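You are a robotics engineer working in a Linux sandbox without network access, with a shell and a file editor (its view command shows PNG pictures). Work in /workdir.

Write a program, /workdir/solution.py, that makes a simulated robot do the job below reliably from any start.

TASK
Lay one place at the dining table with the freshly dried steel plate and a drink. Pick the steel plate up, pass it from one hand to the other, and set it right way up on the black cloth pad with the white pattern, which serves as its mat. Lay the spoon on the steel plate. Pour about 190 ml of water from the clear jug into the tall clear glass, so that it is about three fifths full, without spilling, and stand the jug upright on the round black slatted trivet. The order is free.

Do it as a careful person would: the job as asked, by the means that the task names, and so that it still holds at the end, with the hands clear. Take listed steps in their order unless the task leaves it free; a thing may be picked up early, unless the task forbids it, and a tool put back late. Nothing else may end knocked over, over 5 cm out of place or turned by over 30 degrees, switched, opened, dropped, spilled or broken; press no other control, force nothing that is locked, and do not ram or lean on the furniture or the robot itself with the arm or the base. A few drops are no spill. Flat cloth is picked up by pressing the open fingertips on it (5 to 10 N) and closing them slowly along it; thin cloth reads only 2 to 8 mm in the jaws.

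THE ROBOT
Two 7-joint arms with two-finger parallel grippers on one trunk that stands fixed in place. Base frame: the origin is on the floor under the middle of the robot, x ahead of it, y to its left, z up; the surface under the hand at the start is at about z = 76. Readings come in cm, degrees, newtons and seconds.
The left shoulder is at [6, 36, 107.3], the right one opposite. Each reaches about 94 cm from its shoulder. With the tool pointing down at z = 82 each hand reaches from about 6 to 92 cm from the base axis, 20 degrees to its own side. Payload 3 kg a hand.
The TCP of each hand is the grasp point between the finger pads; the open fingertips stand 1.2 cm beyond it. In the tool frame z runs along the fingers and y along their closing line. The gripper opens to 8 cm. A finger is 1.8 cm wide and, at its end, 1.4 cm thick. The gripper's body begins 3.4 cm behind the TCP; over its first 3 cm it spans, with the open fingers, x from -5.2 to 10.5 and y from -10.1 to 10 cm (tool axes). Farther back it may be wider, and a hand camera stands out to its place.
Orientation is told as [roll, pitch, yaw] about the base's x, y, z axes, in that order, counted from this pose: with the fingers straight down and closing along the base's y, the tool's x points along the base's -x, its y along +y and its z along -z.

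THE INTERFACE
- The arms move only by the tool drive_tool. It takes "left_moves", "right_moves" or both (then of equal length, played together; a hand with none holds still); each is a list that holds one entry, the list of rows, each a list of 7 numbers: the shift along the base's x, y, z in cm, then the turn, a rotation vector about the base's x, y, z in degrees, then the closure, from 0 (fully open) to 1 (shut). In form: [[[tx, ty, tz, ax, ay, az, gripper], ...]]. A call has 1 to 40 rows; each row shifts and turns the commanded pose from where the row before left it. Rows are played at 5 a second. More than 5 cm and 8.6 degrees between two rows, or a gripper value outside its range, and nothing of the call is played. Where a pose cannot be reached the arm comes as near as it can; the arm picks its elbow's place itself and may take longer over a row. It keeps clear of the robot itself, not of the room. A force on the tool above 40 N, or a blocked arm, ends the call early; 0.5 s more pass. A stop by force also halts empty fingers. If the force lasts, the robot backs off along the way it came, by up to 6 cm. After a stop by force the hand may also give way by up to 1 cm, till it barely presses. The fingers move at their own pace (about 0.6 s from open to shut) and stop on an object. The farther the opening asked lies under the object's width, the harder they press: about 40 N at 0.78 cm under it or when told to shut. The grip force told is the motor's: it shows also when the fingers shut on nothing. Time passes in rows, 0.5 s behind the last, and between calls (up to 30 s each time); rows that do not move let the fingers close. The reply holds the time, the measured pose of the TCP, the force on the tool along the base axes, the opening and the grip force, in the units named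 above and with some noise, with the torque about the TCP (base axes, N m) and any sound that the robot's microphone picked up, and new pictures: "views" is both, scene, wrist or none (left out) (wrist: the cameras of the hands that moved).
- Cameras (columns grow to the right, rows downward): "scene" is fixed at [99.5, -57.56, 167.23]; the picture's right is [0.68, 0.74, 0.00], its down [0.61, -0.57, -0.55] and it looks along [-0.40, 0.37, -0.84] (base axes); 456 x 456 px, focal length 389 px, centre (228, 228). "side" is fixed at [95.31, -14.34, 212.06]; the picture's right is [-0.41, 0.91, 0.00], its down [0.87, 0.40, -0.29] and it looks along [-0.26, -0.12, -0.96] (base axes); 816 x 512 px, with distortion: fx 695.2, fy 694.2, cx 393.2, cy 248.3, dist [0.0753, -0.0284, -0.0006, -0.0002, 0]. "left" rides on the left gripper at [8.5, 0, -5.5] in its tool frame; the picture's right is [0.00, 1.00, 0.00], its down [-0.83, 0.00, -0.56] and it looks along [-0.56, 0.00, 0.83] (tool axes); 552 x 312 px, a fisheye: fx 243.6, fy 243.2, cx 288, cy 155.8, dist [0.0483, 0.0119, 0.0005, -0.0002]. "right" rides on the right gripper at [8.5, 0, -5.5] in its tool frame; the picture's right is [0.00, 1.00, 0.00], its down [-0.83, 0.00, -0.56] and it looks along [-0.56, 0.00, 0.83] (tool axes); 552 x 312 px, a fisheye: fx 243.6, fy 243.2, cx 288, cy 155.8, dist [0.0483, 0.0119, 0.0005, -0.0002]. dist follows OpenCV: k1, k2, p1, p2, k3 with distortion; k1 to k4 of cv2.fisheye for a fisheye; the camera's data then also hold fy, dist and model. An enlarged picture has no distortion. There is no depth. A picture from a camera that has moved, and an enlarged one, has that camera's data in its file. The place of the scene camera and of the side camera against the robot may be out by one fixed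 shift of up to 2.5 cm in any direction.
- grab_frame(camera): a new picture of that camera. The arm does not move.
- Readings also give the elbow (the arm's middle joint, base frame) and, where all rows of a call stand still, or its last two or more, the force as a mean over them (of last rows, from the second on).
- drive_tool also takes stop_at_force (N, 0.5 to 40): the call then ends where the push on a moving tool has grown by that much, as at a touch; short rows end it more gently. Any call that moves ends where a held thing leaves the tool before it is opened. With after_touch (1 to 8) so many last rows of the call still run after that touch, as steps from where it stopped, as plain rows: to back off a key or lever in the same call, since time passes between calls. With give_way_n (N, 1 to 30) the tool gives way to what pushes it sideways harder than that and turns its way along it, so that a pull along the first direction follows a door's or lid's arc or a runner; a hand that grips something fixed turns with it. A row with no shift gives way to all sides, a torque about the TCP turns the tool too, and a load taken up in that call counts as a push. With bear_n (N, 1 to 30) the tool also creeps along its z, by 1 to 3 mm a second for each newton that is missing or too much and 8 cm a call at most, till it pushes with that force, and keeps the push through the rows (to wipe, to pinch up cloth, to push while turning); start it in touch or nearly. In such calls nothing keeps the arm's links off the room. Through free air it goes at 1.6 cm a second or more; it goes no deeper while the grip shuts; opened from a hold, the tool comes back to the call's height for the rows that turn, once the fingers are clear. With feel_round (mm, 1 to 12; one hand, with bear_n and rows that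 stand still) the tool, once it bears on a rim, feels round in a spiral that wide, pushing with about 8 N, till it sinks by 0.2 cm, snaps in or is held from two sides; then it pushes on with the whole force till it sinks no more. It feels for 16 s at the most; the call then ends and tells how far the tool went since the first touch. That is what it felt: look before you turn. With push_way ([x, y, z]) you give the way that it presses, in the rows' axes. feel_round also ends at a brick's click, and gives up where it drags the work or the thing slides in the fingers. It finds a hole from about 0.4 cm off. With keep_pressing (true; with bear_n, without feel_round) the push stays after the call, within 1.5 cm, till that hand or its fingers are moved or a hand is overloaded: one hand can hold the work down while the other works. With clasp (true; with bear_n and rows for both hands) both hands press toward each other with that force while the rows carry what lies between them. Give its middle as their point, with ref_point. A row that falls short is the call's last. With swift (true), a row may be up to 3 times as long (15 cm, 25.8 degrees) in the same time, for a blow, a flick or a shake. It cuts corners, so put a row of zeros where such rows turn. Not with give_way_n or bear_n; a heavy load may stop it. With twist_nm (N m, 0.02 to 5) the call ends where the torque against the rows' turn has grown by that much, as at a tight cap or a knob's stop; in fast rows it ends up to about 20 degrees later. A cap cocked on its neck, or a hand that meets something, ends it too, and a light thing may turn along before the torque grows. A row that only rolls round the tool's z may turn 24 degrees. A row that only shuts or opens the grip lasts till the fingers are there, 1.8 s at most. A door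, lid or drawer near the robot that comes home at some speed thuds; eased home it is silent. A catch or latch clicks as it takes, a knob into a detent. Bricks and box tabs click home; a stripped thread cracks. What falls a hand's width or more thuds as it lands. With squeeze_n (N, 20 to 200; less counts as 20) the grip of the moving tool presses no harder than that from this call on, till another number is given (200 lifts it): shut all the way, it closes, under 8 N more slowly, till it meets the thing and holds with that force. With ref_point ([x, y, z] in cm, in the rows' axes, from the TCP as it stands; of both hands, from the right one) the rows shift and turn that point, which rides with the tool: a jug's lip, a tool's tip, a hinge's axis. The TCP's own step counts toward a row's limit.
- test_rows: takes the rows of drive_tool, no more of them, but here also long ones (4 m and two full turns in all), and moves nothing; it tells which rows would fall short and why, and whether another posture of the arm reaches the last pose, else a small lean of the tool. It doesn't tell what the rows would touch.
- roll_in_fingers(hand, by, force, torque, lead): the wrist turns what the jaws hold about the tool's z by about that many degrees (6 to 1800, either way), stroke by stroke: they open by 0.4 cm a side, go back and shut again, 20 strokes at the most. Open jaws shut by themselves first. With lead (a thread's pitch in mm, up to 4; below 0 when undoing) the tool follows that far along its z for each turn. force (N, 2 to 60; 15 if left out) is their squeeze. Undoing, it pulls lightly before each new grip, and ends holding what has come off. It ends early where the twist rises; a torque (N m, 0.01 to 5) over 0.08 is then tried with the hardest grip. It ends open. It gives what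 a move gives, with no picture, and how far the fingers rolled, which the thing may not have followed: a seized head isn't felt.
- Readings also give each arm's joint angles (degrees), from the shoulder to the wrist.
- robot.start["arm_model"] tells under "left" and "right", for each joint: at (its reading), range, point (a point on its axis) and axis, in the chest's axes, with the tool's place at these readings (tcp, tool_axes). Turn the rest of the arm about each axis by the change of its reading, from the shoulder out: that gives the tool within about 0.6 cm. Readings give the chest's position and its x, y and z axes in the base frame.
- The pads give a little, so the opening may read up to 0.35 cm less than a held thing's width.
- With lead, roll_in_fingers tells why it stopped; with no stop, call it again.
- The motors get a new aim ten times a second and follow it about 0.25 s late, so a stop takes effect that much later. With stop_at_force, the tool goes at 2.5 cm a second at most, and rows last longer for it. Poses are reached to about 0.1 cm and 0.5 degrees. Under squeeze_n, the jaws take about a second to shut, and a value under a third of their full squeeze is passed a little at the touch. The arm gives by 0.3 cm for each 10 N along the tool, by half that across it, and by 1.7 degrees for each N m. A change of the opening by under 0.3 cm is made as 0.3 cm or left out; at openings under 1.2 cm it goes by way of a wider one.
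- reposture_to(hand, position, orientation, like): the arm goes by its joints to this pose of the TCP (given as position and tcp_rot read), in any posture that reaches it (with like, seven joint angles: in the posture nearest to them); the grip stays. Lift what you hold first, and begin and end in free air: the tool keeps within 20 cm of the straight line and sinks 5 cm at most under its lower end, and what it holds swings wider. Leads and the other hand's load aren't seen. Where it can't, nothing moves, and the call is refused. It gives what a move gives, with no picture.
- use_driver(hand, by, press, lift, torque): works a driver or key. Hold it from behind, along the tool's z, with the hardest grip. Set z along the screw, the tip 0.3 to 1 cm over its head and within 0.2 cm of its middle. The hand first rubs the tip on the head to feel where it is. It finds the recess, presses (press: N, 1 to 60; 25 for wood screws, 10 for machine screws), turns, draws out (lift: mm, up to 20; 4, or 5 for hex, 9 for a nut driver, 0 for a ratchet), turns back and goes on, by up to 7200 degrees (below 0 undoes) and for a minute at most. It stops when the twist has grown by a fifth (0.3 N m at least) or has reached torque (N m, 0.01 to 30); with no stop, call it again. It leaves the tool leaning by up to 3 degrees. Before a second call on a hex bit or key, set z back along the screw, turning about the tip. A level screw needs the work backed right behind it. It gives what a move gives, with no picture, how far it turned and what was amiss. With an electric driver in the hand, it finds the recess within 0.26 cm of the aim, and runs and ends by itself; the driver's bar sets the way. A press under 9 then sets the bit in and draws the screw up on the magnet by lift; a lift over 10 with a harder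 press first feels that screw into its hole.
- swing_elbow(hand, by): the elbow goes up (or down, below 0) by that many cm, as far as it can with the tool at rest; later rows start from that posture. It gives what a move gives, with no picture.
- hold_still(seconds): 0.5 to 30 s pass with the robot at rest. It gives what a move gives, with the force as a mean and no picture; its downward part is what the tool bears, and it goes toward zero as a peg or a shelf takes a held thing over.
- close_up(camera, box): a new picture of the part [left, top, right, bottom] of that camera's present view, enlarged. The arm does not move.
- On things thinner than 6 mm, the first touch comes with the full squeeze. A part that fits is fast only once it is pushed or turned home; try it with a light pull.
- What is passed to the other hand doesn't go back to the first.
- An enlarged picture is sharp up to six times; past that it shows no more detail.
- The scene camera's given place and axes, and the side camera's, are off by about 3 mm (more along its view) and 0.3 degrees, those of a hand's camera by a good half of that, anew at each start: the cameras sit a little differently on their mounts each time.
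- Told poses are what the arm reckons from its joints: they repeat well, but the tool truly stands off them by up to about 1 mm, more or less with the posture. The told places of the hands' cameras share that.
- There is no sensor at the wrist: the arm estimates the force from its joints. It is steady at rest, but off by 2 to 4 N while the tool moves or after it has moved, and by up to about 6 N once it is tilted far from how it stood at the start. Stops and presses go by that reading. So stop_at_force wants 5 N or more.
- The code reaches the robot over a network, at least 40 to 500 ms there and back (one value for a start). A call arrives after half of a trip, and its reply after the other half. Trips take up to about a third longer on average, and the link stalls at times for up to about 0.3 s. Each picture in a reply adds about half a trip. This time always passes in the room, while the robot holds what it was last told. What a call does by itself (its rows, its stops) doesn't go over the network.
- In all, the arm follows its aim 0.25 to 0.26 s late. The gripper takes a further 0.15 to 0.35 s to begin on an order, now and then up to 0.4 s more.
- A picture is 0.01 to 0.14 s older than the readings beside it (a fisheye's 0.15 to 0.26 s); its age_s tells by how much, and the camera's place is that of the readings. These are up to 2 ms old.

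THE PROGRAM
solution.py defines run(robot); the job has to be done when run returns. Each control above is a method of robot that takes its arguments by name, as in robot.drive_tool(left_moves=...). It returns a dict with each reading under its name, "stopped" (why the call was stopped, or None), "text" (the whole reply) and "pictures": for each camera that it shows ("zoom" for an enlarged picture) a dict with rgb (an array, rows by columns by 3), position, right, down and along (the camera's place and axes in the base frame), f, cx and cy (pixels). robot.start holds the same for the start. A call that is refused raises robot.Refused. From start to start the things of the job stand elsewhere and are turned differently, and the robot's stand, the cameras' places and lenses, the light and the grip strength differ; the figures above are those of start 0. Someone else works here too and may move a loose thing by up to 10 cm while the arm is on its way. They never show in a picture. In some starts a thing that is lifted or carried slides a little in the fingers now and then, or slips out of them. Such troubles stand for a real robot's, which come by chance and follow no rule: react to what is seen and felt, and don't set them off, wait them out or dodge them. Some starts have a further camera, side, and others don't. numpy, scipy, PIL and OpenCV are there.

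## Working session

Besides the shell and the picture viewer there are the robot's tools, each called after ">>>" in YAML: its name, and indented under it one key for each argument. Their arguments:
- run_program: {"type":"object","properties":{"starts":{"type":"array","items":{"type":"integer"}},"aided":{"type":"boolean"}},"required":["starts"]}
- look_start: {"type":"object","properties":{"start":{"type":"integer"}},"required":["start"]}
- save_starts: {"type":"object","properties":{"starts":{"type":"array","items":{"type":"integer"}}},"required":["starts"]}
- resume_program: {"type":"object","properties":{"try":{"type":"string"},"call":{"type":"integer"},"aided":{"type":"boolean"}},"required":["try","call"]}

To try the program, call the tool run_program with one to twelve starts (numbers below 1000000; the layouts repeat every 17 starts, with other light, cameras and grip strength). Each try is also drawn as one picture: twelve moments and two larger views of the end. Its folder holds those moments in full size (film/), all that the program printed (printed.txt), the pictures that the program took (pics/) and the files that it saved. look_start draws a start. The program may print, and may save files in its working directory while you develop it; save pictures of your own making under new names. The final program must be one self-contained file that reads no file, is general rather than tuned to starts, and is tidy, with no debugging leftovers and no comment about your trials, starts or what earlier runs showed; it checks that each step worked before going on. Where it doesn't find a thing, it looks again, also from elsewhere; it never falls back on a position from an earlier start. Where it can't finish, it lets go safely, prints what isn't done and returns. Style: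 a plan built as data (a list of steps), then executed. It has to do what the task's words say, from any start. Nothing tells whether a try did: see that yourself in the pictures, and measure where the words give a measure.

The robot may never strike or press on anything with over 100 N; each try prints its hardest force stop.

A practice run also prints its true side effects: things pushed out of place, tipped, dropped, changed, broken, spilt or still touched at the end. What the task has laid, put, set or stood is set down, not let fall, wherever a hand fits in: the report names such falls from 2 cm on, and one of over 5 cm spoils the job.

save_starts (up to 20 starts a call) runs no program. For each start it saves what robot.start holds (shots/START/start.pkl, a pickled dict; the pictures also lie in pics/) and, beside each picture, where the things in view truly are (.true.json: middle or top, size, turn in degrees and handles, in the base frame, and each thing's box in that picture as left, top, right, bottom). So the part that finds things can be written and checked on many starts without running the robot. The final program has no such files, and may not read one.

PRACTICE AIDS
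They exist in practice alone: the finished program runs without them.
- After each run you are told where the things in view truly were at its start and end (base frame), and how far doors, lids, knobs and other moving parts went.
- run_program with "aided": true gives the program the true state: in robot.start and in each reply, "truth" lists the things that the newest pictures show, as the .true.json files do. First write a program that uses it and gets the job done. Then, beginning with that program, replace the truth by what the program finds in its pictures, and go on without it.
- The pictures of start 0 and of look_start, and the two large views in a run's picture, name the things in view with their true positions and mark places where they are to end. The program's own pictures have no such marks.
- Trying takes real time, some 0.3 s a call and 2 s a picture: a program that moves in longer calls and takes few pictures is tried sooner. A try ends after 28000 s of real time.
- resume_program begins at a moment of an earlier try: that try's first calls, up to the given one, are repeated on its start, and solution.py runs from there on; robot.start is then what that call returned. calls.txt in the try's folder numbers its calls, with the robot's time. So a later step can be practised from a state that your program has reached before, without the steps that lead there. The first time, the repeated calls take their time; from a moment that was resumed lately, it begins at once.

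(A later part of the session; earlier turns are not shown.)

```bash
cd /workdir && cat src/b_arm.py src/c_see.py
```

```text
# ---------------------------------------------------------------------- arms

FINGERS_DOWN = np.diag([-1.0, 1.0, -1.0])
SIGHT = vec(-sin(24), 0, cos(24))      # middle of the hand camera's free view, tool axes
HIGH = 113.0                           # the TCP travels at this height or above
# Turned in farther than this, a shoulder's bulge swings out; on the left a chair stands there.
SHOULDER_TURN = {'left': 32.0, 'right': 110.0}

# The hand and the wrist as balls (x, y, z, radius) in the tool frame.
HAND = np.array([(x, y, z, 1.3) for x in (-1, 1) for y in (-9, -4.5, 0, 4.5, 9) for z in (-4.6, -9.5)]
                + [(0, y, z, 1.3) for y in (-4.8, 4.8) for z in (0, -2.3)]
                + [(-4.0, 0, -6.5, 2.3), (5.0, 0, -8.0, 2.2), (9.1, 0, -6.8, 2.9),
                   (0, 0, -13.5, 5.2), (0, 0, -18.0, 5.2), (0, 0, -22.0, 5.5)])
NOTHING = np.zeros((0, 4))


class Arm:
    """One arm: its kinematics, and its moves with the commanded pose kept in step."""

    def __init__(self, link, side):
        self.link, self.side = link, side
        start = link.reply
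        model = start['arm_model'][side]
        chest = pose(start['chest position'], np.array(start['chest axes'], float).T)
        self.zero = np.radians(model['at'])
        self.low, self.high = np.radians(model['range']).T
        self.low[0], self.high[0] = np.radians([-110.0, SHOULDER_TURN[side]])
        self.points = carry(chest, np.array(model['point'], float))
        self.axes = unit(model['axis']) @ chest[:3, :3].T
        self.skews = np.array([np.cross(np.eye(3), axis) for axis in self.axes])
        self.tool = chest @ pose(model['tcp'], Rotation.from_matrix(np.array(model['tool_axes']).T).as_matrix())
        self.shoulder = self.points[0]
        self.camera = View(start['pictures'][side])
        self.mount = inverse(self.measured) @ self.camera.frame
        self.aim = self.measured
        self.closure = float(np.clip(1 - self.width / 8.0, 0, 1))

    # readings

    @property
    def measured(self):
        reply = self.link.reply
        axes = Rotation.from_euler('xyz', reply[self.side + '_tcp_rot'], degrees=True).as_matrix() @ FINGERS_DOWN
        return pose(reply[self.side + '_position'], axes)

    @property
    def joints(self):
        return np.radians(self.link.reply[self.side + '_joint angles'])

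    @property
    def width(self):
        return self.link.reply[self.side + '_gripper_width']

    @property
    def force(self):
        reply = self.link.reply
        return np.array(reply.get(self.side + '_mean force') or reply[self.side + '_contact_force'], float)

    # kinematics, for many postures at once

    def forward(self, joints):
        count = len(joints)
        axes, shift = np.tile(np.eye(3), (count, 1, 1)), np.zeros((count, 3))
        points, lines = np.empty((count, 7, 3)), np.empty((count, 7, 3))
        for j, skew in enumerate(self.skews):
            points[:, j], lines[:, j] = axes @ self.points[j] + shift, axes @ self.axes[j]
            angle = (joints[:, j] - self.zero[j])[:, None, None]
            axes = axes @ (np.eye(3) + np.sin(angle) * skew + (1 - np.cos(angle)) * (skew @ skew))
            shift = points[:, j] - axes @ self.points[j]
        return pose(shift, axes) @ self.tool, points, lines

    def solve(self, joints, goals, rounds, centring=0.0):
        """Damped least squares; gives the joints, the miss in cm and the joints' places."""
        for done in range(rounds + 1):
            tool, points, lines = self.forward(joints)
            error = np.c_[(goals[..., :3, 3] - tool[:, :3, 3]) / 30, np.radians(turn_between(tool, goals))]
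            miss = np.linalg.norm(error, axis=1)
            if done == rounds:
                return joints, miss * 30, points
            transposed = np.concatenate([np.cross(lines, tool[:, None, :3, 3] - points) / 30, lines], 2)
            jacobian = transposed.transpose(0, 2, 1)
            undo = transposed @ np.linalg.inv(jacobian @ transposed + 1e-3 * np.eye(6))
            step = (undo @ (error * np.minimum(1, 0.5 / (miss + 1e-9))[:, None])[..., None])[..., 0]
            if centring and done < rounds - 3:
                pull = -centring * ((2 * joints - self.low - self.high) / (self.high - self.low)) ** 3
                step += pull - (undo @ jacobian @ pull[..., None])[..., 0]
            joints = joints + np.clip(step, -0.4, 0.4)
            if centring:
                joints = np.clip(joints, self.low, self.high)

    def slack(self, joints):
        """Degrees to the nearest joint stop; a stretched elbow counts as one."""
        to_stop = np.degrees(np.minimum(joints - self.low, self.high - joints).min(-1))
        return np.minimum(to_stop, np.degrees(joints[..., 3]) - 30)

    def postures(self, goals, keep=3):
        """Up to `keep` different elbow-up postures for each goal: (goal numbers, joints)."""
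        seeds = np.radians([(q1, 10, -q1 / 2, 100, q5, q6, q7) for q1 in (-50, 20) for q7 in (-130, 40)
                            for q5, q6 in ((0, 70), (-100, 40), (100, 40))])
        seeds = np.vstack([self.joints, seeds])
        joints, miss, points = self.solve(np.tile(seeds, (len(goals), 1)), np.repeat(goals, len(seeds), 0), 35, 0.3)
        good = (miss < 0.2) & (points[:, 3, 2] > self.shoulder[2] + 5) & (np.abs(joints[:, 2]) < 2.1)
        merit = np.minimum(self.slack(joints), 35) - 2 * np.abs(joints - self.joints).sum(1)
        chosen = []
        for first in range(0, len(joints), len(seeds)):
            kept = []
            for i in sorted(range(first, first + len(seeds)), key=lambda n: -merit[n]):
                if good[i] and len(kept) < keep and all(np.abs(joints[i] - joints[k]).max() > 0.7 for k in kept):
                    kept.append(i)
            chosen += kept
        chosen = np.array(chosen, int)
        return chosen // len(seeds), joints[chosen]

    def track(self, joints, routes):
        """Follow routes (route, key, 4, 4) from the given postures as the robot would, without moving.

        Gives the joints at each key, the poses and the forearm on the way, and the least slack.
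        """
        joints, miss, points = self.solve(joints, routes[:, 0], 2)
        at_keys, poses, links = [joints], [routes[:, 0]], [forearm(points)]
        slack = np.maximum(self.slack(joints), 5)
        for key in range(1, routes.shape[1]):
            count = steps_between(routes[:, key - 1], routes[:, key], 3.0, 8.0)
            for n in range(count):
                poses.append(between(routes[:, key - 1], routes[:, key], (n + 1) / count))
                joints, miss, points = self.solve(joints, poses[-1], 3)
                slack = np.minimum(slack + (99 if len(poses) == 2 else 0), self.slack(joints) - 20 * np.maximum(miss - 0.2, 0))
                links.append(forearm(points))
            at_keys.append(joints)
        return np.stack(at_keys, 1), np.stack(poses, 1), np.stack(links, 1), slack

    def swing(self, joints):
        """The poses and the forearm on the way to each of these postures, going by the joints."""
        way = self.joints + np.linspace(0.1, 1, 10)[:, None] * (joints - self.joints)[:, None]
        poses, points, _ = self.forward(way.reshape(-1, 7))
        return poses.reshape(len(joints), -1, 4, 4), forearm(points).reshape(len(joints), 10, -1, 4)

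    def balls(self):
        """The arm as it stands, as balls in the base frame."""
        points = self.forward(self.joints[None])[1]
        return np.vstack([placed(self.aim, HAND), forearm(points)[0]])

    # moves

    def play(self, poses, **options):
        """Drive through the poses, a row each. Gives the reason where it was cut short."""
        for first in range(0, len(poses), 40):
            rows = self.rows(poses[first:first + 40])
            reply = self.link.call('drive_tool', **{self.side + '_moves': [rows]}, **options)
            self.aim = poses[first:first + 40][-1]
            if reply['stopped'] or 'out of reach' in reply['text']:
                self.aim = self.measured
                return reply['stopped'] or 'out of reach'
        return None

    def rows(self, poses):
        return [[*map(float, end[:3, 3] - start[:3, 3]), *map(float, turn_between(start, end)), self.closure]
                for start, end in zip([self.aim] + list(poses), poses)]

    def move(self, *keys, speed=3.0, spin=6.0, eased=False, **options):
        """Go through the keys in straight lines, by at most `speed` cm and `spin` degrees a row."""
        poses = []
        for start, end in zip((self.aim,) + keys, keys):
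            count = steps_between(start, end, speed, spin)
            shares = np.linspace(0, 1, count + 1)[1:]
            if eased:
                shares = 0.5 - 0.5 * np.cos(np.linspace(0, np.pi, int(count * 1.6) + 3)[1:])
            poses += [between(start, end, share) for share in shares]
        return self.play(poses, **options)

    def go(self, *keys, **options):
        """A move that has to arrive."""
        reason = self.move(*keys, **options)
        if reason:
            raise Trouble(f'the {self.side} hand was stopped: {reason.strip()}')

    def reaches(self, *keys):
        text = self.link.robot.test_rows(**{self.side + '_moves': [self.rows(keys)]})['text']
        return 'fall short' not in text

    def grip(self, closure, squeeze=200):
        self.closure = float(closure)
        self.play([self.aim] * 4, squeeze_n=squeeze)
        return self.width

    def swing_to(self, goal, joints):
        """Go by the joints; False where the robot refuses."""
        with warnings.catch_warnings():
            warnings.simplefilter('ignore')
            angles = Rotation.from_matrix(goal[:3, :3] @ FINGERS_DOWN).as_euler('xyz', degrees=True)
        try:
            self.link.call('reposture_to', hand=self.side, position=goal[:3, 3].tolist(),
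                           orientation=angles.tolist(), like=np.degrees(joints).tolist())
        except self.link.robot.Refused:
            return False
        self.aim = self.measured
        return not self.link.reply['stopped'] and not self.move(goal)

    def looking(self, target, azimuth, slant, distance, roll=0.0):
        """Tool pose from which the camera looks at the target along that way."""
        sight = heading(azimuth) * sin(slant) - Z * cos(slant)
        back = turn(sight * roll) @ (-heading(azimuth) * cos(slant) - Z * sin(slant))
        return aimed(target - distance * sight, sight, back) @ inverse(aimed(self.mount[:3, 3], SIGHT, X))


def placed(frames, balls):
    centres = carry(frames, balls[:, :3])
    return np.concatenate([centres, np.broadcast_to(balls[:, 3:], centres.shape[:-1] + (1,))], -1)


def forearm(points):
    """Balls from the wrist to the elbow."""
    shares = np.linspace(0, 1, 5)[None, :, None]
    centres = points[:, None, 4] * (1 - shares) + points[:, None, 3] * shares
    return np.concatenate([centres, np.full(centres.shape[:-1] + (1,), 7.0)], -1)


def room_to_posts(balls, posts):
    """Least distance of each route's balls from upright cylinders (x, y, radius, top)."""
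    room = np.full(len(balls), 99.0)
    for x, y, radius, top in posts:
        out = np.hypot(balls[..., 0] - x, balls[..., 1] - y) - radius
        over = balls[..., 2] - top
        distance = np.hypot(np.maximum(out, 0), np.maximum(over, 0)) + np.minimum(np.maximum(out, over), 0)
        room = np.minimum(room, (distance - balls[..., 3]).reshape(len(balls), -1).min(1))
    return room


def room_to_balls(balls, others):
    room = np.full(len(balls), 99.0)
    for other in others:
        distance = np.linalg.norm(balls[..., :3] - other[:3], axis=-1) - balls[..., 3] - other[3]
        room = np.minimum(room, distance.reshape(len(balls), -1).min(1))
    return room


class Link:
    """The connection to the robot; keeps the newest readings."""

    def __init__(self, robot):
        self.robot, self.reply = robot, robot.start

    def call(self, tool, **arguments):
        self.reply = getattr(self.robot, tool)(**arguments)
        return self.reply

    def wait(self, seconds=0.5):
        self.call('hold_still', seconds=seconds)

    def picture(self, camera):
        return View(self.robot.grab_frame(camera=camera)['pictures'][camera])

    def close_up(self, camera, box):
        return View(self.robot.close_up(camera=camera, box=[int(edge) for edge in box])['pictures']['zoom'])


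# -------------------------------------------------------------------- seeing

def outline(corners, count):
    """Evenly spaced (point, tangent) pairs along a closed polygon."""
    corners = np.vstack([corners, corners[:1]])
    along = np.r_[0, np.cumsum(np.linalg.norm(np.diff(corners, axis=0), axis=1))]
    places = (np.arange(count)[:, None] + vec(0.5, 0.3, 0.7)) * along[-1] / count
    points = np.stack([np.interp(places, along, column) for column in corners.T], -1)
    return np.stack([points[:, 0], unit(points[:, 2] - points[:, 1])], 1)


def rings(*sizes):
    return np.vstack([outline(circle(radius, height, 180), count) for radius, height, count in sizes])


def jug_rim():
    angles = np.arange(0.0, 360.0, 2.0)
    radii = np.interp(np.abs(angles - 180), [0, 3, 8, 20, 35, 50, 90, 180], [6.35, 6.3, 6.05, 5.5, 5.1, 4.98, 4.9, 4.75])
    return outline(heading(angles) * radii[:, None] + Z * 21.0, 90)


def spoon_outline():
    half = np.array([(8.75, 0, 1.0), (8.4, 0.95, 1.0), (7.5, 1.7, 1.0), (6.1, 2.05, 1.0), (4.7, 1.8, 1.0), (3.6, 1.05, 1.1),
                     (3.0, 0.4, 1.2), (1.5, 0.27, 1.5), (-2.0, 0.5, 1.3), (-5.0, 0.72, 0.8), (-7.3, 0.5, 0.4), (-8.7, 0, 0.2)])
    return outline(np.vstack([half, half[-2:0:-1] * vec(1, -1, 1)]), 90)


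def pad_outline():
    return outline(np.array([(-7.3, 3.5), (-6.7, 5.1), (0, 6.4), (4, 6.4), (7.7, 4.4), (8.8, -1), (8.6, -2.2), (3, -5),
                             (-5.5, -7.6), (-6.9, -7.3), (-7.3, -3)]) @ np.eye(2, 3) + Z * 0.8, 90)


# edges: what shows of the thing, in a frame that stands under its middle; level: the height of its main edges;
# turns: how many directions to try; dark: the grey that it stays under (the table is 200), if it is dark;
# lined: its edge is a thin dark line; size, top: the room that it takes; sure: the match that counts as found.
Shape = namedtuple('Shape', 'edges level turns dark lined size top sure')
SHAPES = {
    'plate': Shape(rings((11.38, 2.6, 90), (9.1, 2.3, 40), (6.9, 0.4, 30), (4.45, 0.4, 30)), 2.5, 1, 0, False, 11.5, 2.7, 0.28),
    'trivet': Shape(rings((8.9, 1.6, 90)), 1.6, 1, 110, False, 9.0, 1.8, 0.35),
    'pad': Shape(pad_outline(), 0.8, 60, 70, False, 8.5, 1.9, 0.33),
    'jug': Shape(jug_rim(), 21.0, 24, 0, True, 6.2, 21.0, 0.33),
    'glass': Shape(rings((3.29, 12.5, 60)), 12.5, 1, 0, True, 3.4, 12.5, 0.3),
    'spoon': Shape(spoon_outline(), 1.0, 72, 0, False, 8.8, 1.7, 0.32),
}

CELL = 0.25                                   # the map of the table top
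MAP_X, MAP_Y = np.meshgrid(np.arange(15.0, 115.0, CELL), np.arange(-85.0, 45.0, CELL))


def around(point, radius):
    return np.hypot(MAP_X - point[0], MAP_Y - point[1]) <= radius


def edge_field(rgb):
    """Each pixel's edge direction as a doubled angle; about 1 long at a sharp edge, short at a soft shadow."""
    grey = cv2.GaussianBlur(np.log(rgb.astype(np.float32).mean(2) + 20), (0, 0), 1.0)
    down, across = np.gradient(grey - cv2.GaussianBlur(grey, (0, 0), 3.5))
    power = across ** 2 + down ** 2
    norm = 0.6 * power + 0.8 * cv2.GaussianBlur(power, (0, 0), 3.0) + 4 * np.median(power) + 1e-4
    return np.dstack([across ** 2 - down ** 2, 2 * across * down]) / norm[..., None]


def doubled(tangents):
    """The edge field's value on an edge with these tangents."""
    across, down = tangents[..., 0], tangents[..., 1]
    return -np.stack([across ** 2 - down ** 2, 2 * across * down], -1) / (across ** 2 + down ** 2 + 1e-12)[..., None]


def from_above(view, height):
    """The picture laid onto the map at that height, the table made white, and the cells that it covers."""
    cells = np.dstack([MAP_X, MAP_Y, np.full(MAP_X.shape, height)])
    pixels = view.project(cells)
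    rays = unit(cells - view.frame[:3, 3])
    covered = view.shows(pixels, 8) & (rays[..., 2] < -0.45) & (rays @ view.frame[:3, 2] > 0.5)
    if view.fisheye:
        covered &= pixels[..., 1] < 0.69 * view.size[1]      # the fingers show below
    blur = max(0.3, 0.4 * CELL * view.scale_at(cells[covered].mean(0))) if covered.any() else 1.0
    rgb = sample(cv2.GaussianBlur(view.rgb, (0, 0), blur), pixels).astype(np.float32)
    if covered.sum() < 200:
        return rgb, np.zeros_like(covered)
    grey = rgb.mean(2)
    low, high = np.percentile(grey[covered], [65, 90])
    return rgb * 200 / (rgb[covered & (grey >= low) & (grey <= high)].mean(0) + 1), covered


def candidates(name, views, allowed, count=3, base=TABLE):
    """The likeliest places of a thing on the table, best first, as (match, frame)."""
    shape = SHAPES[name]
    field, dark, coloured, cover = 0, 0, 0, 0
    for view in views:
        rgb, covered = from_above(view, base + shape.level)
        field = field + edge_field(rgb) * covered[..., None]
        dark = dark + (rgb.mean(2) < (shape.dark or 90)) * covered
        coloured = coloured + (np.ptp(rgb, axis=2) > 0.3 * rgb.max(2) + 8) * covered
        cover = cover + covered
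    cover = np.maximum(cover, 1 if len(views) == 1 else 1.5).astype(np.float32)
    field = cv2.GaussianBlur((field / cover[..., None]).astype(np.float32), (0, 0), 1.0)
    edges = shape.edges[np.abs(shape.edges[:, 0, 2] - shape.level) < 1.0]
    reach = int(np.linalg.norm(edges[:, 0, :2], axis=1).max() / CELL) + 2
    matches = []
    for yaw in np.arange(shape.turns) * 360.0 / shape.turns:
        points, tangents = (edges @ turn(Z * yaw).T).transpose(1, 0, 2)
        kernel = np.zeros((2 * reach + 1, 2 * reach + 1, 2), np.float32)
        columns, rows = np.round(points[:, :2] / CELL).astype(int).T + reach
        np.add.at(kernel, (rows, columns), doubled(tangents) / len(points))
        matches.append(sum(cv2.filter2D(field[..., c], -1, kernel[..., c], borderType=cv2.BORDER_CONSTANT) for c in (0, 1)))
    match, yaws = np.max(matches, 0), np.argmax(matches, 0) * 360.0 / shape.turns
    dark, coloured = (cv2.blur((part / cover).astype(np.float32), (reach, reach)) for part in (dark, coloured))
    match *= (np.clip(dark / 0.45, 0, 1) if shape.dark else 1 - 0.5 * dark) * (1 - 0.5 * coloured)
    match[~allowed] = -1
    found = []
    for _ in range(count):
        best = np.unravel_index(match.argmax(), match.shape)
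        found.append((float(match[best]), standing((MAP_X[best], MAP_Y[best], base), yaws[best])))
        match[around(found[-1][1][:3, 3], 5)] = -1
    return found


def match_edges(edges, frames, view, field):
    """How well the edges, placed by each of the frames, lie on the picture's edges (0 to 1)."""
    pixels = view.project(carry(frames, edges[:, 0]))
    tangents = view.project(carry(frames, edges[:, 0] + 0.1 * edges[:, 1])) - pixels
    shown = view.shows(pixels)
    agreement = (sample(field, pixels) * doubled(tangents)).sum(-1) * shown
    return agreement.sum(-1) / np.maximum(shown.sum(-1), 0.6 * len(edges))


def refine(edges, frame, views, spread, blurs=(0.25, 0.1), pivot=(0, 0, 0)):
    """Move the frame till the edges fit the pictures best. Gives (frame, match in each picture).

    spread: how far it may be off along and about its own x, y and z; it turns about the pivot.
    """
    random = np.random.default_rng(0)
    spread = np.array(spread, float)
    fields = [edge_field(view.rgb) for view in views]
    middle = carry(frame, edges[:, 0]).mean(0)

    def moved(changes):
        return frame @ pose(pivot) @ pose(changes[:, :3], turn(changes[:, 3:])) @ pose(-np.array(pivot))

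    mean, scatter = np.zeros(6), np.eye(6)
    for blur in blurs:
        blurred = [cv2.GaussianBlur(field, (0, 0), max(0.8, blur * view.scale_at(middle))) for view, field in zip(views, fields)]
        for _ in range(5):
            draws = np.vstack([mean, random.multivariate_normal(mean, scatter, 100 * np.count_nonzero(spread))])
            total = sum(match_edges(edges, moved(draws * spread), *pair) for pair in zip(views, blurred))
            best = draws[np.argsort(-total)[:len(draws) // 12]]
            scatter = (best - mean).T @ (best - mean) / len(best) + 1e-5 * np.eye(6)
            mean = best.mean(0)
        scatter = 2 * scatter + 0.003 * np.eye(6)
    result = moved(mean[None] * spread)
    return result[0], [float(match_edges(edges, result, *pair)[0]) for pair in zip(views, blurred)]


def dark_line(edges, frame, view):
    """1 where the edges lie on a line that is darker than both its sides, 0 where they do not."""
    across = np.cross(edges[:, 1], Z)[:, None] * np.linspace(-0.36, 0.36, 13)[:, None]
    grey = sample(view.rgb.mean(2).astype(np.float32), view.project(carry(frame, edges[:, :1] + across))) + 10
    ratio = grey[:, 4:9].min(1) / np.minimum(grey[:, :2].mean(1), grey[:, -2:].mean(1))
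    return float(np.clip((0.95 - np.percentile(ratio, 40)) / 0.15, 0, 1))


def measure(name, view, allowed, base=TABLE):
    """Find a thing that stands at the base's height in a close picture: (match, frame)."""
    shape = SHAPES[name]
    results = []
    for rough, frame in candidates(name, [view], allowed, 2, base):
        if rough > 0.15 or not results:
            spread = (0.3, 0.3, 0, 0, 0, 200.0 / shape.turns if shape.turns > 1 else 0)
            frame, (match,) = refine(shape.edges, frame, [view], spread)
            match = np.sqrt(max(match, 0) * max(rough, 0)) * (dark_line(shape.edges, frame, view) if shape.lined else 1)
            results.append((match, frame))
    return max(results, key=lambda result: result[0])


GLASS_FLOOR = 0.6


def glass_inside(height):
    return 2.72 + 0.036 * height


def millilitres(level):
    low, high = glass_inside(GLASS_FLOOR), glass_inside(level)
    return np.pi / 3 * (level - GLASS_FLOOR) * (low ** 2 + low * high + high ** 2)


def water_in(glass, view, empty):
    """Millilitres in the glass, from the disc that has turned bluer than in the picture of the empty glass."""
    def blueness(picture):
        rgb = cv2.GaussianBlur(picture.rgb.astype(np.float32), (0, 0), 1.2) + 15
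        blue = np.log(rgb[..., 2] / rgb[..., 0])
        return blue - np.median(blue)

    change = blueness(view) - blueness(empty)
    levels = np.arange(GLASS_FLOOR, 12.2, 0.04)[:, None, None]
    edge = view.project(carry(glass, circle(1.0, 0.0, 60) * glass_inside(levels) + Z * levels))
    outward = unit(np.roll(edge, -1, 1) - np.roll(edge, 1, 1))[..., ::-1] * vec(1, -1)
    outward *= np.sign((outward * (edge - edge.mean(1, keepdims=True))).sum(-1, keepdims=True))
    outward *= view.scale_at(glass[:3, 3] + Z * 6)
    step = sum(sample(change, edge - reach * outward) - sample(change, edge + reach * outward) for reach in (0.1, 0.2, 0.35))
    contrast = np.clip(step / 3, -0.15, 0.15).mean(1)
    return millilitres(float(levels[contrast.argmax(), 0, 0])) if contrast.max() > 0.025 else 0.0


def table_top(views):
    """The table's cells on the map, and the coloured things on it (food, cloth) as upright cylinders."""
    white, coloured, cover = 0, 0, 0
    for view in views:
        rgb, covered = from_above(view, TABLE + 1)
        colour = np.ptp(rgb, axis=2) > 0.25 * rgb.max(2) + 8
        white = white + (~colour & (rgb.mean(2) > 130) & covered)
        coloured, cover = coloured + (colour & covered), cover + covered
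    table = cv2.morphologyEx((white > 0.6 * cover).astype(np.uint8), cv2.MORPH_OPEN, np.ones((13, 13)))
    count, labels, stats, _ = cv2.connectedComponentsWithStats(table)
    if count < 2:
        return np.ones(table.shape, bool), []
    largest = (labels == 1 + stats[1:, cv2.CC_STAT_AREA].argmax()).astype(np.uint8)
    table = cv2.fillConvexPoly(np.zeros_like(table), cv2.convexHull(cv2.findNonZero(largest)), 1)
    table = cv2.erode(table, np.ones((17, 17)))
    taken = cv2.morphologyEx(table & (coloured > 0.6 * cover), cv2.MORPH_OPEN, np.ones((3, 3))) > 0
    squares = np.unique(np.round(np.c_[MAP_X[taken], MAP_Y[taken]] / 4), axis=0) * 4
    return table > 0, [(x, y, 3.0, TABLE + 7.5) for x, y in squares]
```

```bash
cd /workdir && cat src/d_job.py
```

```text
# ------------------------------------------------- how the things are handled

def plate_grip(slant, depth, rise, flip):
    """Tool pose in the plate's frame at the rim on its +x side.

    slant: from the plate's axis; depth: of the rim between the fingers; rise: of the TCP toward the upper finger.
    """
    along, up = -X * sin(slant) - Z * cos(slant), Z * sin(slant) - X * cos(slant)
    return aimed(vec(11.5, 0, 2.5) + depth * along + rise * up, along, np.cross(flip * up, along))


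def tipped(angle):
    """The plate tipped on its foot, with its +x side going up."""
    return pose(-6.9 * X) @ pose(axes=turn(-Y * angle)) @ pose(6.9 * X)


# Rows of (tip, slant, depth, rise). The first hand pinches the plate's wall and works it deep into the fingers;
# the second holds the flat rim and lets it ease out between the pads, as the palm would meet the table otherwise.
PLATE_PINCH = [(0, 8, 1.0, 1.1), (4, 19, 1.2, 0.6), (9, 37, 1.6, -0.25), (14, 44, 1.8, -0.75)]
PLATE_HELD = (41, 2.2, 1.7)
PLATE_TAKEN = (84, 1.0, 0.0)
PLATE_EASED = [(18, 84, 1.0, 0.1), (13, 75, 1.0, 0.25), (8, 64, 1.0, 0.4), (4, 53, 1.0, 0.6)]
PLATE_BALLS = np.c_[np.vstack([circle(10.3, 1.9, 18), circle(6.0, 1.2, 10), circle(0, 1.2, 1)]), np.full(29, 1.2)]

SPOON_GRIP = vec(1.0, 0, 1.45)
SPOON_ON_PLATE = pose((-2.0, 0, 1.2), turn(Y * 7.5))     # its bowl on the plate's floor, its handle on the rim

SPOUT = vec(-6.35, 0, 21.0)                              # the jug's +x points to its handle
JUG_BALLS = np.vstack([[(0, 0, 6, 6.0), (0, 0, 11, 5.7), (0, 0, 16, 5.2), (8.5, 0, 14, 2.8)],
                       np.c_[np.vstack([circle(4.6, 1.0, 8), circle(4.6, 20.0, 8)]), np.ones(16)]])
JUG_SAG = 3.0                                            # how far the full jug leans forward in the hand
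CARRY_HEIGHT = 15.5                                      # of the jug's foot, over the glass's rim
WATER = 190.0


def jug_grip(side):
    """Tool pose in the jug's frame: both fingers stand in the handle's loop, to be spread against it."""
    return aimed(vec(7.0, 0, 12.8), side * Y * cos(8) - X * sin(8), X)


def pouring(glass, azimuth, tilt):
    """The jug's frame with its spout over the glass, tilted that far, its handle to that side."""
    height = np.interp(tilt, [0, 30, 45, 55, 65, 72], [21 + CARRY_HEIGHT, 26.5, 22.0, 18.8, 16.0, 15.0])
    spout = glass[:3, 3] + 1.6 * heading(azimuth) + Z * height
    return standing(spout, azimuth) @ pose(axes=turn(-Y * tilt)) @ pose(-SPOUT)


# ------------------------------------------------------- the robot at the table

Option = namedtuple('Option', 'merit arm tag route joints')
Held = namedtuple('Held', 'name frame balls')            # the thing's frame and balls in the tool frame
REST = {'left': vec(40, 30, 120), 'right': vec(34, -54, 120)}
SURVEYS = [[('right', (50, -42), 8), ('left', (50, -2), 8), ('right', (82, -42), 16), ('left', (80, -8), 22)],
           [('right', (68, -58), 12), ('left', (62, 16), 10), ('right', (90, -22), 26), ('left', (60, -22), 24)]]


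class Robot:
    """Both arms, what they know of the table, and the ways to look and to move among the things on it."""

    def __init__(self, robot):
        self.link = Link(robot)
        self.arms = {side: Arm(self.link, side) for side in ('right', 'left')}
        self.things, self.held, self.guesses = {}, {}, {}
        self.table, self.clutter = np.ones(MAP_X.shape, bool), []

    def other(self, arm):
        return self.arms['left' if arm.side == 'right' else 'right']

    def place(self, name):
        return self.things[name][:3, 3]

    def hold(self, arm, name, frame, balls):
        self.held[arm.side] = Held(name, frame, placed(frame, balls))
        self.things.pop(name, None)

    # choosing among ways

    def posts(self, skip=()):
        posts = list(self.clutter)
        for name, frame in {**self.guesses, **self.things}.items():
            if name not in skip and name != 'spoon':
                posts.append((*frame[:2, 3], SHAPES[name].size, frame[2, 3] + SHAPES[name].top))
                if name == 'jug':
                    posts.append((*(frame[:2, 3] + 8.5 * frame[:2, 0]), 2.8, frame[2, 3] + 20))
        return posts

    def taken_by(self, arm):
        held = self.held.get(arm.side)
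        return np.vstack([arm.balls(), placed(arm.aim, held.balls) if held else NOTHING])

    def options(self, arm, routes, start=None, anchor=0, skip=(), load=None, avoid=None):
        """Rank routes, given as {tag: (cost, key poses)}, by joint slack and free room; best first.

        With `start` (joints) they are followed from that posture; without it the arm swings to the
        first key, in a posture that suits the key `anchor`. The hand may touch the things in `skip`.
        """
        if not routes:
            return []
        tags = list(routes)
        costs, keys = np.array([routes[tag][0] for tag in tags], float), np.array([routes[tag][1] for tag in tags])
        if load is None:
            load = self.held[arm.side].balls if arm.side in self.held else NOTHING
        body = np.vstack([HAND, load])
        avoid = self.taken_by(self.other(arm)) if avoid is None else avoid
        if start is None:
            numbers, joints = arm.postures(keys[:, anchor], 3 if len(tags) < 30 else 2)
            if not len(numbers):
                return []
            if anchor:
                joints = arm.track(joints, keys[numbers, anchor::-1])[0][:, -1]
        else:
            numbers, joints = np.arange(len(tags)), np.tile(start, (len(tags), 1))
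        at_keys, poses, links, slack = arm.track(joints, keys[numbers])
        hand = placed(poses, body)
        room = np.min([room_to_posts(hand, self.posts(skip)), room_to_posts(links, self.posts()) - 1,
                       room_to_balls(np.concatenate([hand, links], 2), avoid) - 1,
                       (links[..., 2] - links[..., 3]).min((1, 2)) - TABLE - 1], 0)
        merit = -costs[numbers]
        if start is None:
            poses, links = arm.swing(joints)
            swung = np.concatenate([placed(poses, body), links], 2)
            room = np.min([room, room_to_posts(swung, self.posts()) - 3, room_to_balls(swung, avoid) - 2,
                           (swung[..., 2] - swung[..., 3]).min((1, 2)) - TABLE - 8], 0)
            slack = np.minimum(slack, arm.slack(joints))
            merit = merit - 0.25 * np.abs(joints - arm.joints).sum(1)
        merit = merit + np.minimum(slack, 20) / 4 + 2 * np.minimum(room, 3.5)
        return [Option(merit[i], arm, tags[numbers[i]], keys[numbers[i]], at_keys[i])
                for i in np.argsort(-merit) if slack[i] > 3 and room[i] > 0.6]

    def swing_in(self, options, what):
        """Go to the start of the best option that the robot accepts and can follow to its end."""
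        for option in sorted(options, key=lambda o: -o.merit)[:5]:
            arm = option.arm
            if arm.swing_to(option.route[0], option.joints[0]) and (len(option.route) == 1 or arm.reaches(*option.route[1:])):
                return option
            if self.link.reply['stopped']:
                break
        raise Trouble(f'there is no free way to {what}')

    def rise(self, arm, height=HIGH - 5):
        if arm.aim[2, 3] < height:
            arm.move(at_height(arm.aim, height))

    def rest(self, arm):
        """Take an empty hand up and out of the way."""
        if gap(arm.aim[:3, 3], REST[arm.side]) > 3:
            goal = {0: (0, [pose(REST[arm.side], FINGERS_DOWN)])}
            if not self.options(arm, goal):
                self.rise(arm, HIGH)
            self.swing_in(self.options(arm, goal), f'rest the {arm.side} hand')

    # looking

    def views_of(self, arm, target, radius, slants=(12, 22, 32, 42, 52), height=119.0):
        """Options for a hand camera to look down on a target with nothing in between."""
        routes, blocking = {}, self.taken_by(self.other(arm))
        for offset in (0, -35, 35, -70, 70):
            for slant in slants:
                distance = max(height - target[2], 26) / cos(slant)
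                goal = arm.looking(target, bearing(target - arm.shoulder) + offset, slant, distance)
                shares = np.linspace(0.15, 0.8, 6)[:, None]
                sight = np.c_[(goal @ arm.mount)[:3, 3] * (1 - shares) + target * shares, radius * shares]
                hidden = max(0, -room_to_balls(sight[None], blocking)[0])
                routes[offset, slant] = (slant / 8 + abs(offset) / 50 + 2 * hidden, [goal])
        return self.options(arm, routes)

    def snap(self, arm, points):
        """An enlarged picture of these points from a hand camera."""
        self.link.wait()
        pixels = arm.camera.project(points, arm.measured @ arm.mount)
        limit = arm.camera.size
        low = np.clip(pixels.min(0), (limit[0] / 2 - 190, 0), (limit[0] / 2 + 130, limit[1] - 60))
        high = np.clip(pixels.max(0), low + 60, (limit[0] / 2 + 190, limit[1]))
        return self.link.close_up(arm.side, [*low, *high])

    def free_for(self, name):
        """Where a thing can be, given where the others are."""
        allowed = self.table.copy()
        for other, frame in self.things.items():
            if other != name and other != 'spoon' and {name, other} not in ({'plate', 'pad'}, {'jug', 'trivet'}):
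                allowed &= ~around(frame[:3, 3], 0.8 * SHAPES[other].size)
        return allowed

    def seen(self, name, arm, near, within=4.0):
        """Measure a thing from where the camera is now; its frame, or None."""
        shape, middle = SHAPES[name], near[:3, 3]
        view = self.snap(arm, middle + circle(shape.size + min(within, 6), shape.level, 12))
        match, frame = measure(name, view, around(middle, within) & self.free_for(name), middle[2])
        return frame if match > shape.sure else None

    def look(self, name, near, arms, within=12.0):
        target = near[:3, 3] + Z * SHAPES[name].level
        options = [option for arm in arms for option in self.views_of(arm, target, SHAPES[name].size)]
        arm = self.swing_in(options, f'look at the {name}').arm
        return self.seen(name, arm, near, within), arm

    def survey(self, stations, arms):
        """Overview pictures of the table from high up."""
        views = []
        for side, spot, slant in stations:
            for arm in sorted(arms, key=lambda a: a.side != side):
                target = vec(*spot, TABLE)
                routes = {more: (more, [arm.looking(target, 0, slant + more, 54 / cos(slant + more))]) for more in (0, 8, 16, 24)}
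                try:
                    self.swing_in(self.options(arm, routes), 'survey the table')
                except Trouble:
                    continue
                self.link.wait()
                views.append(self.link.picture(arm.side))
                break
        return views

    def find(self, name, arms=None, views=None):
        """Measure a thing anew; where it is not as last seen, search the table, then from elsewhere."""
        arms = arms or [arm for side, arm in self.arms.items() if side not in self.held]
        last = self.things.pop(name, None)
        tries = [] if last is None else [last]
        searches = ([views] if views else []) + [None] * len(SURVEYS)
        while tries or searches:
            if not tries:
                pictures = searches.pop(0) or self.survey(SURVEYS[-1 - len(searches)], arms)
                tries = [frame for _, frame in candidates(name, pictures, self.free_for(name))] if pictures else []
                continue
            self.guesses[name] = near = tries.pop(0)
            try:
                frame, arm = self.look(name, near, arms)
                if frame is not None and gap(frame[:3, 3], near[:3, 3]) > 4:
                    frame, arm = self.look(name, frame, [arm], 4.0)
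            except Trouble:
                continue
            if frame is not None:
                self.things[name] = frame
                del self.guesses[name]
                return frame
        self.guesses.pop(name, None)
        raise Trouble(f'the {name} was not found')

    def seen_in_hand(self, arm, cameras, spread, pivot):
        """Measure how the held thing sits in the hand; False where it does not show there."""
        held = self.held[arm.side]
        shape, frame = SHAPES[held.name], arm.aim @ held.frame
        points = carry(frame, shape.edges[:, 0])
        views = [self.snap(camera, np.vstack([points + shift for shift in 1.5 * np.r_[np.eye(3), -np.eye(3)]])) for camera in cameras]
        frame, matches = refine(shape.edges, arm.measured @ held.frame, views, spread, (0.6, 0.3, 0.12), pivot)
        if max(matches) < 0.7 * shape.sure:
            return False
        frame = inverse(arm.measured) @ frame
        self.held[arm.side] = Held(held.name, frame, placed(frame @ inverse(held.frame), held.balls))
        return True

    def tool_for(self, arm, frame):
        """Where the tool has to be for the held thing to be there."""
        return frame @ inverse(self.held[arm.side].frame)
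```

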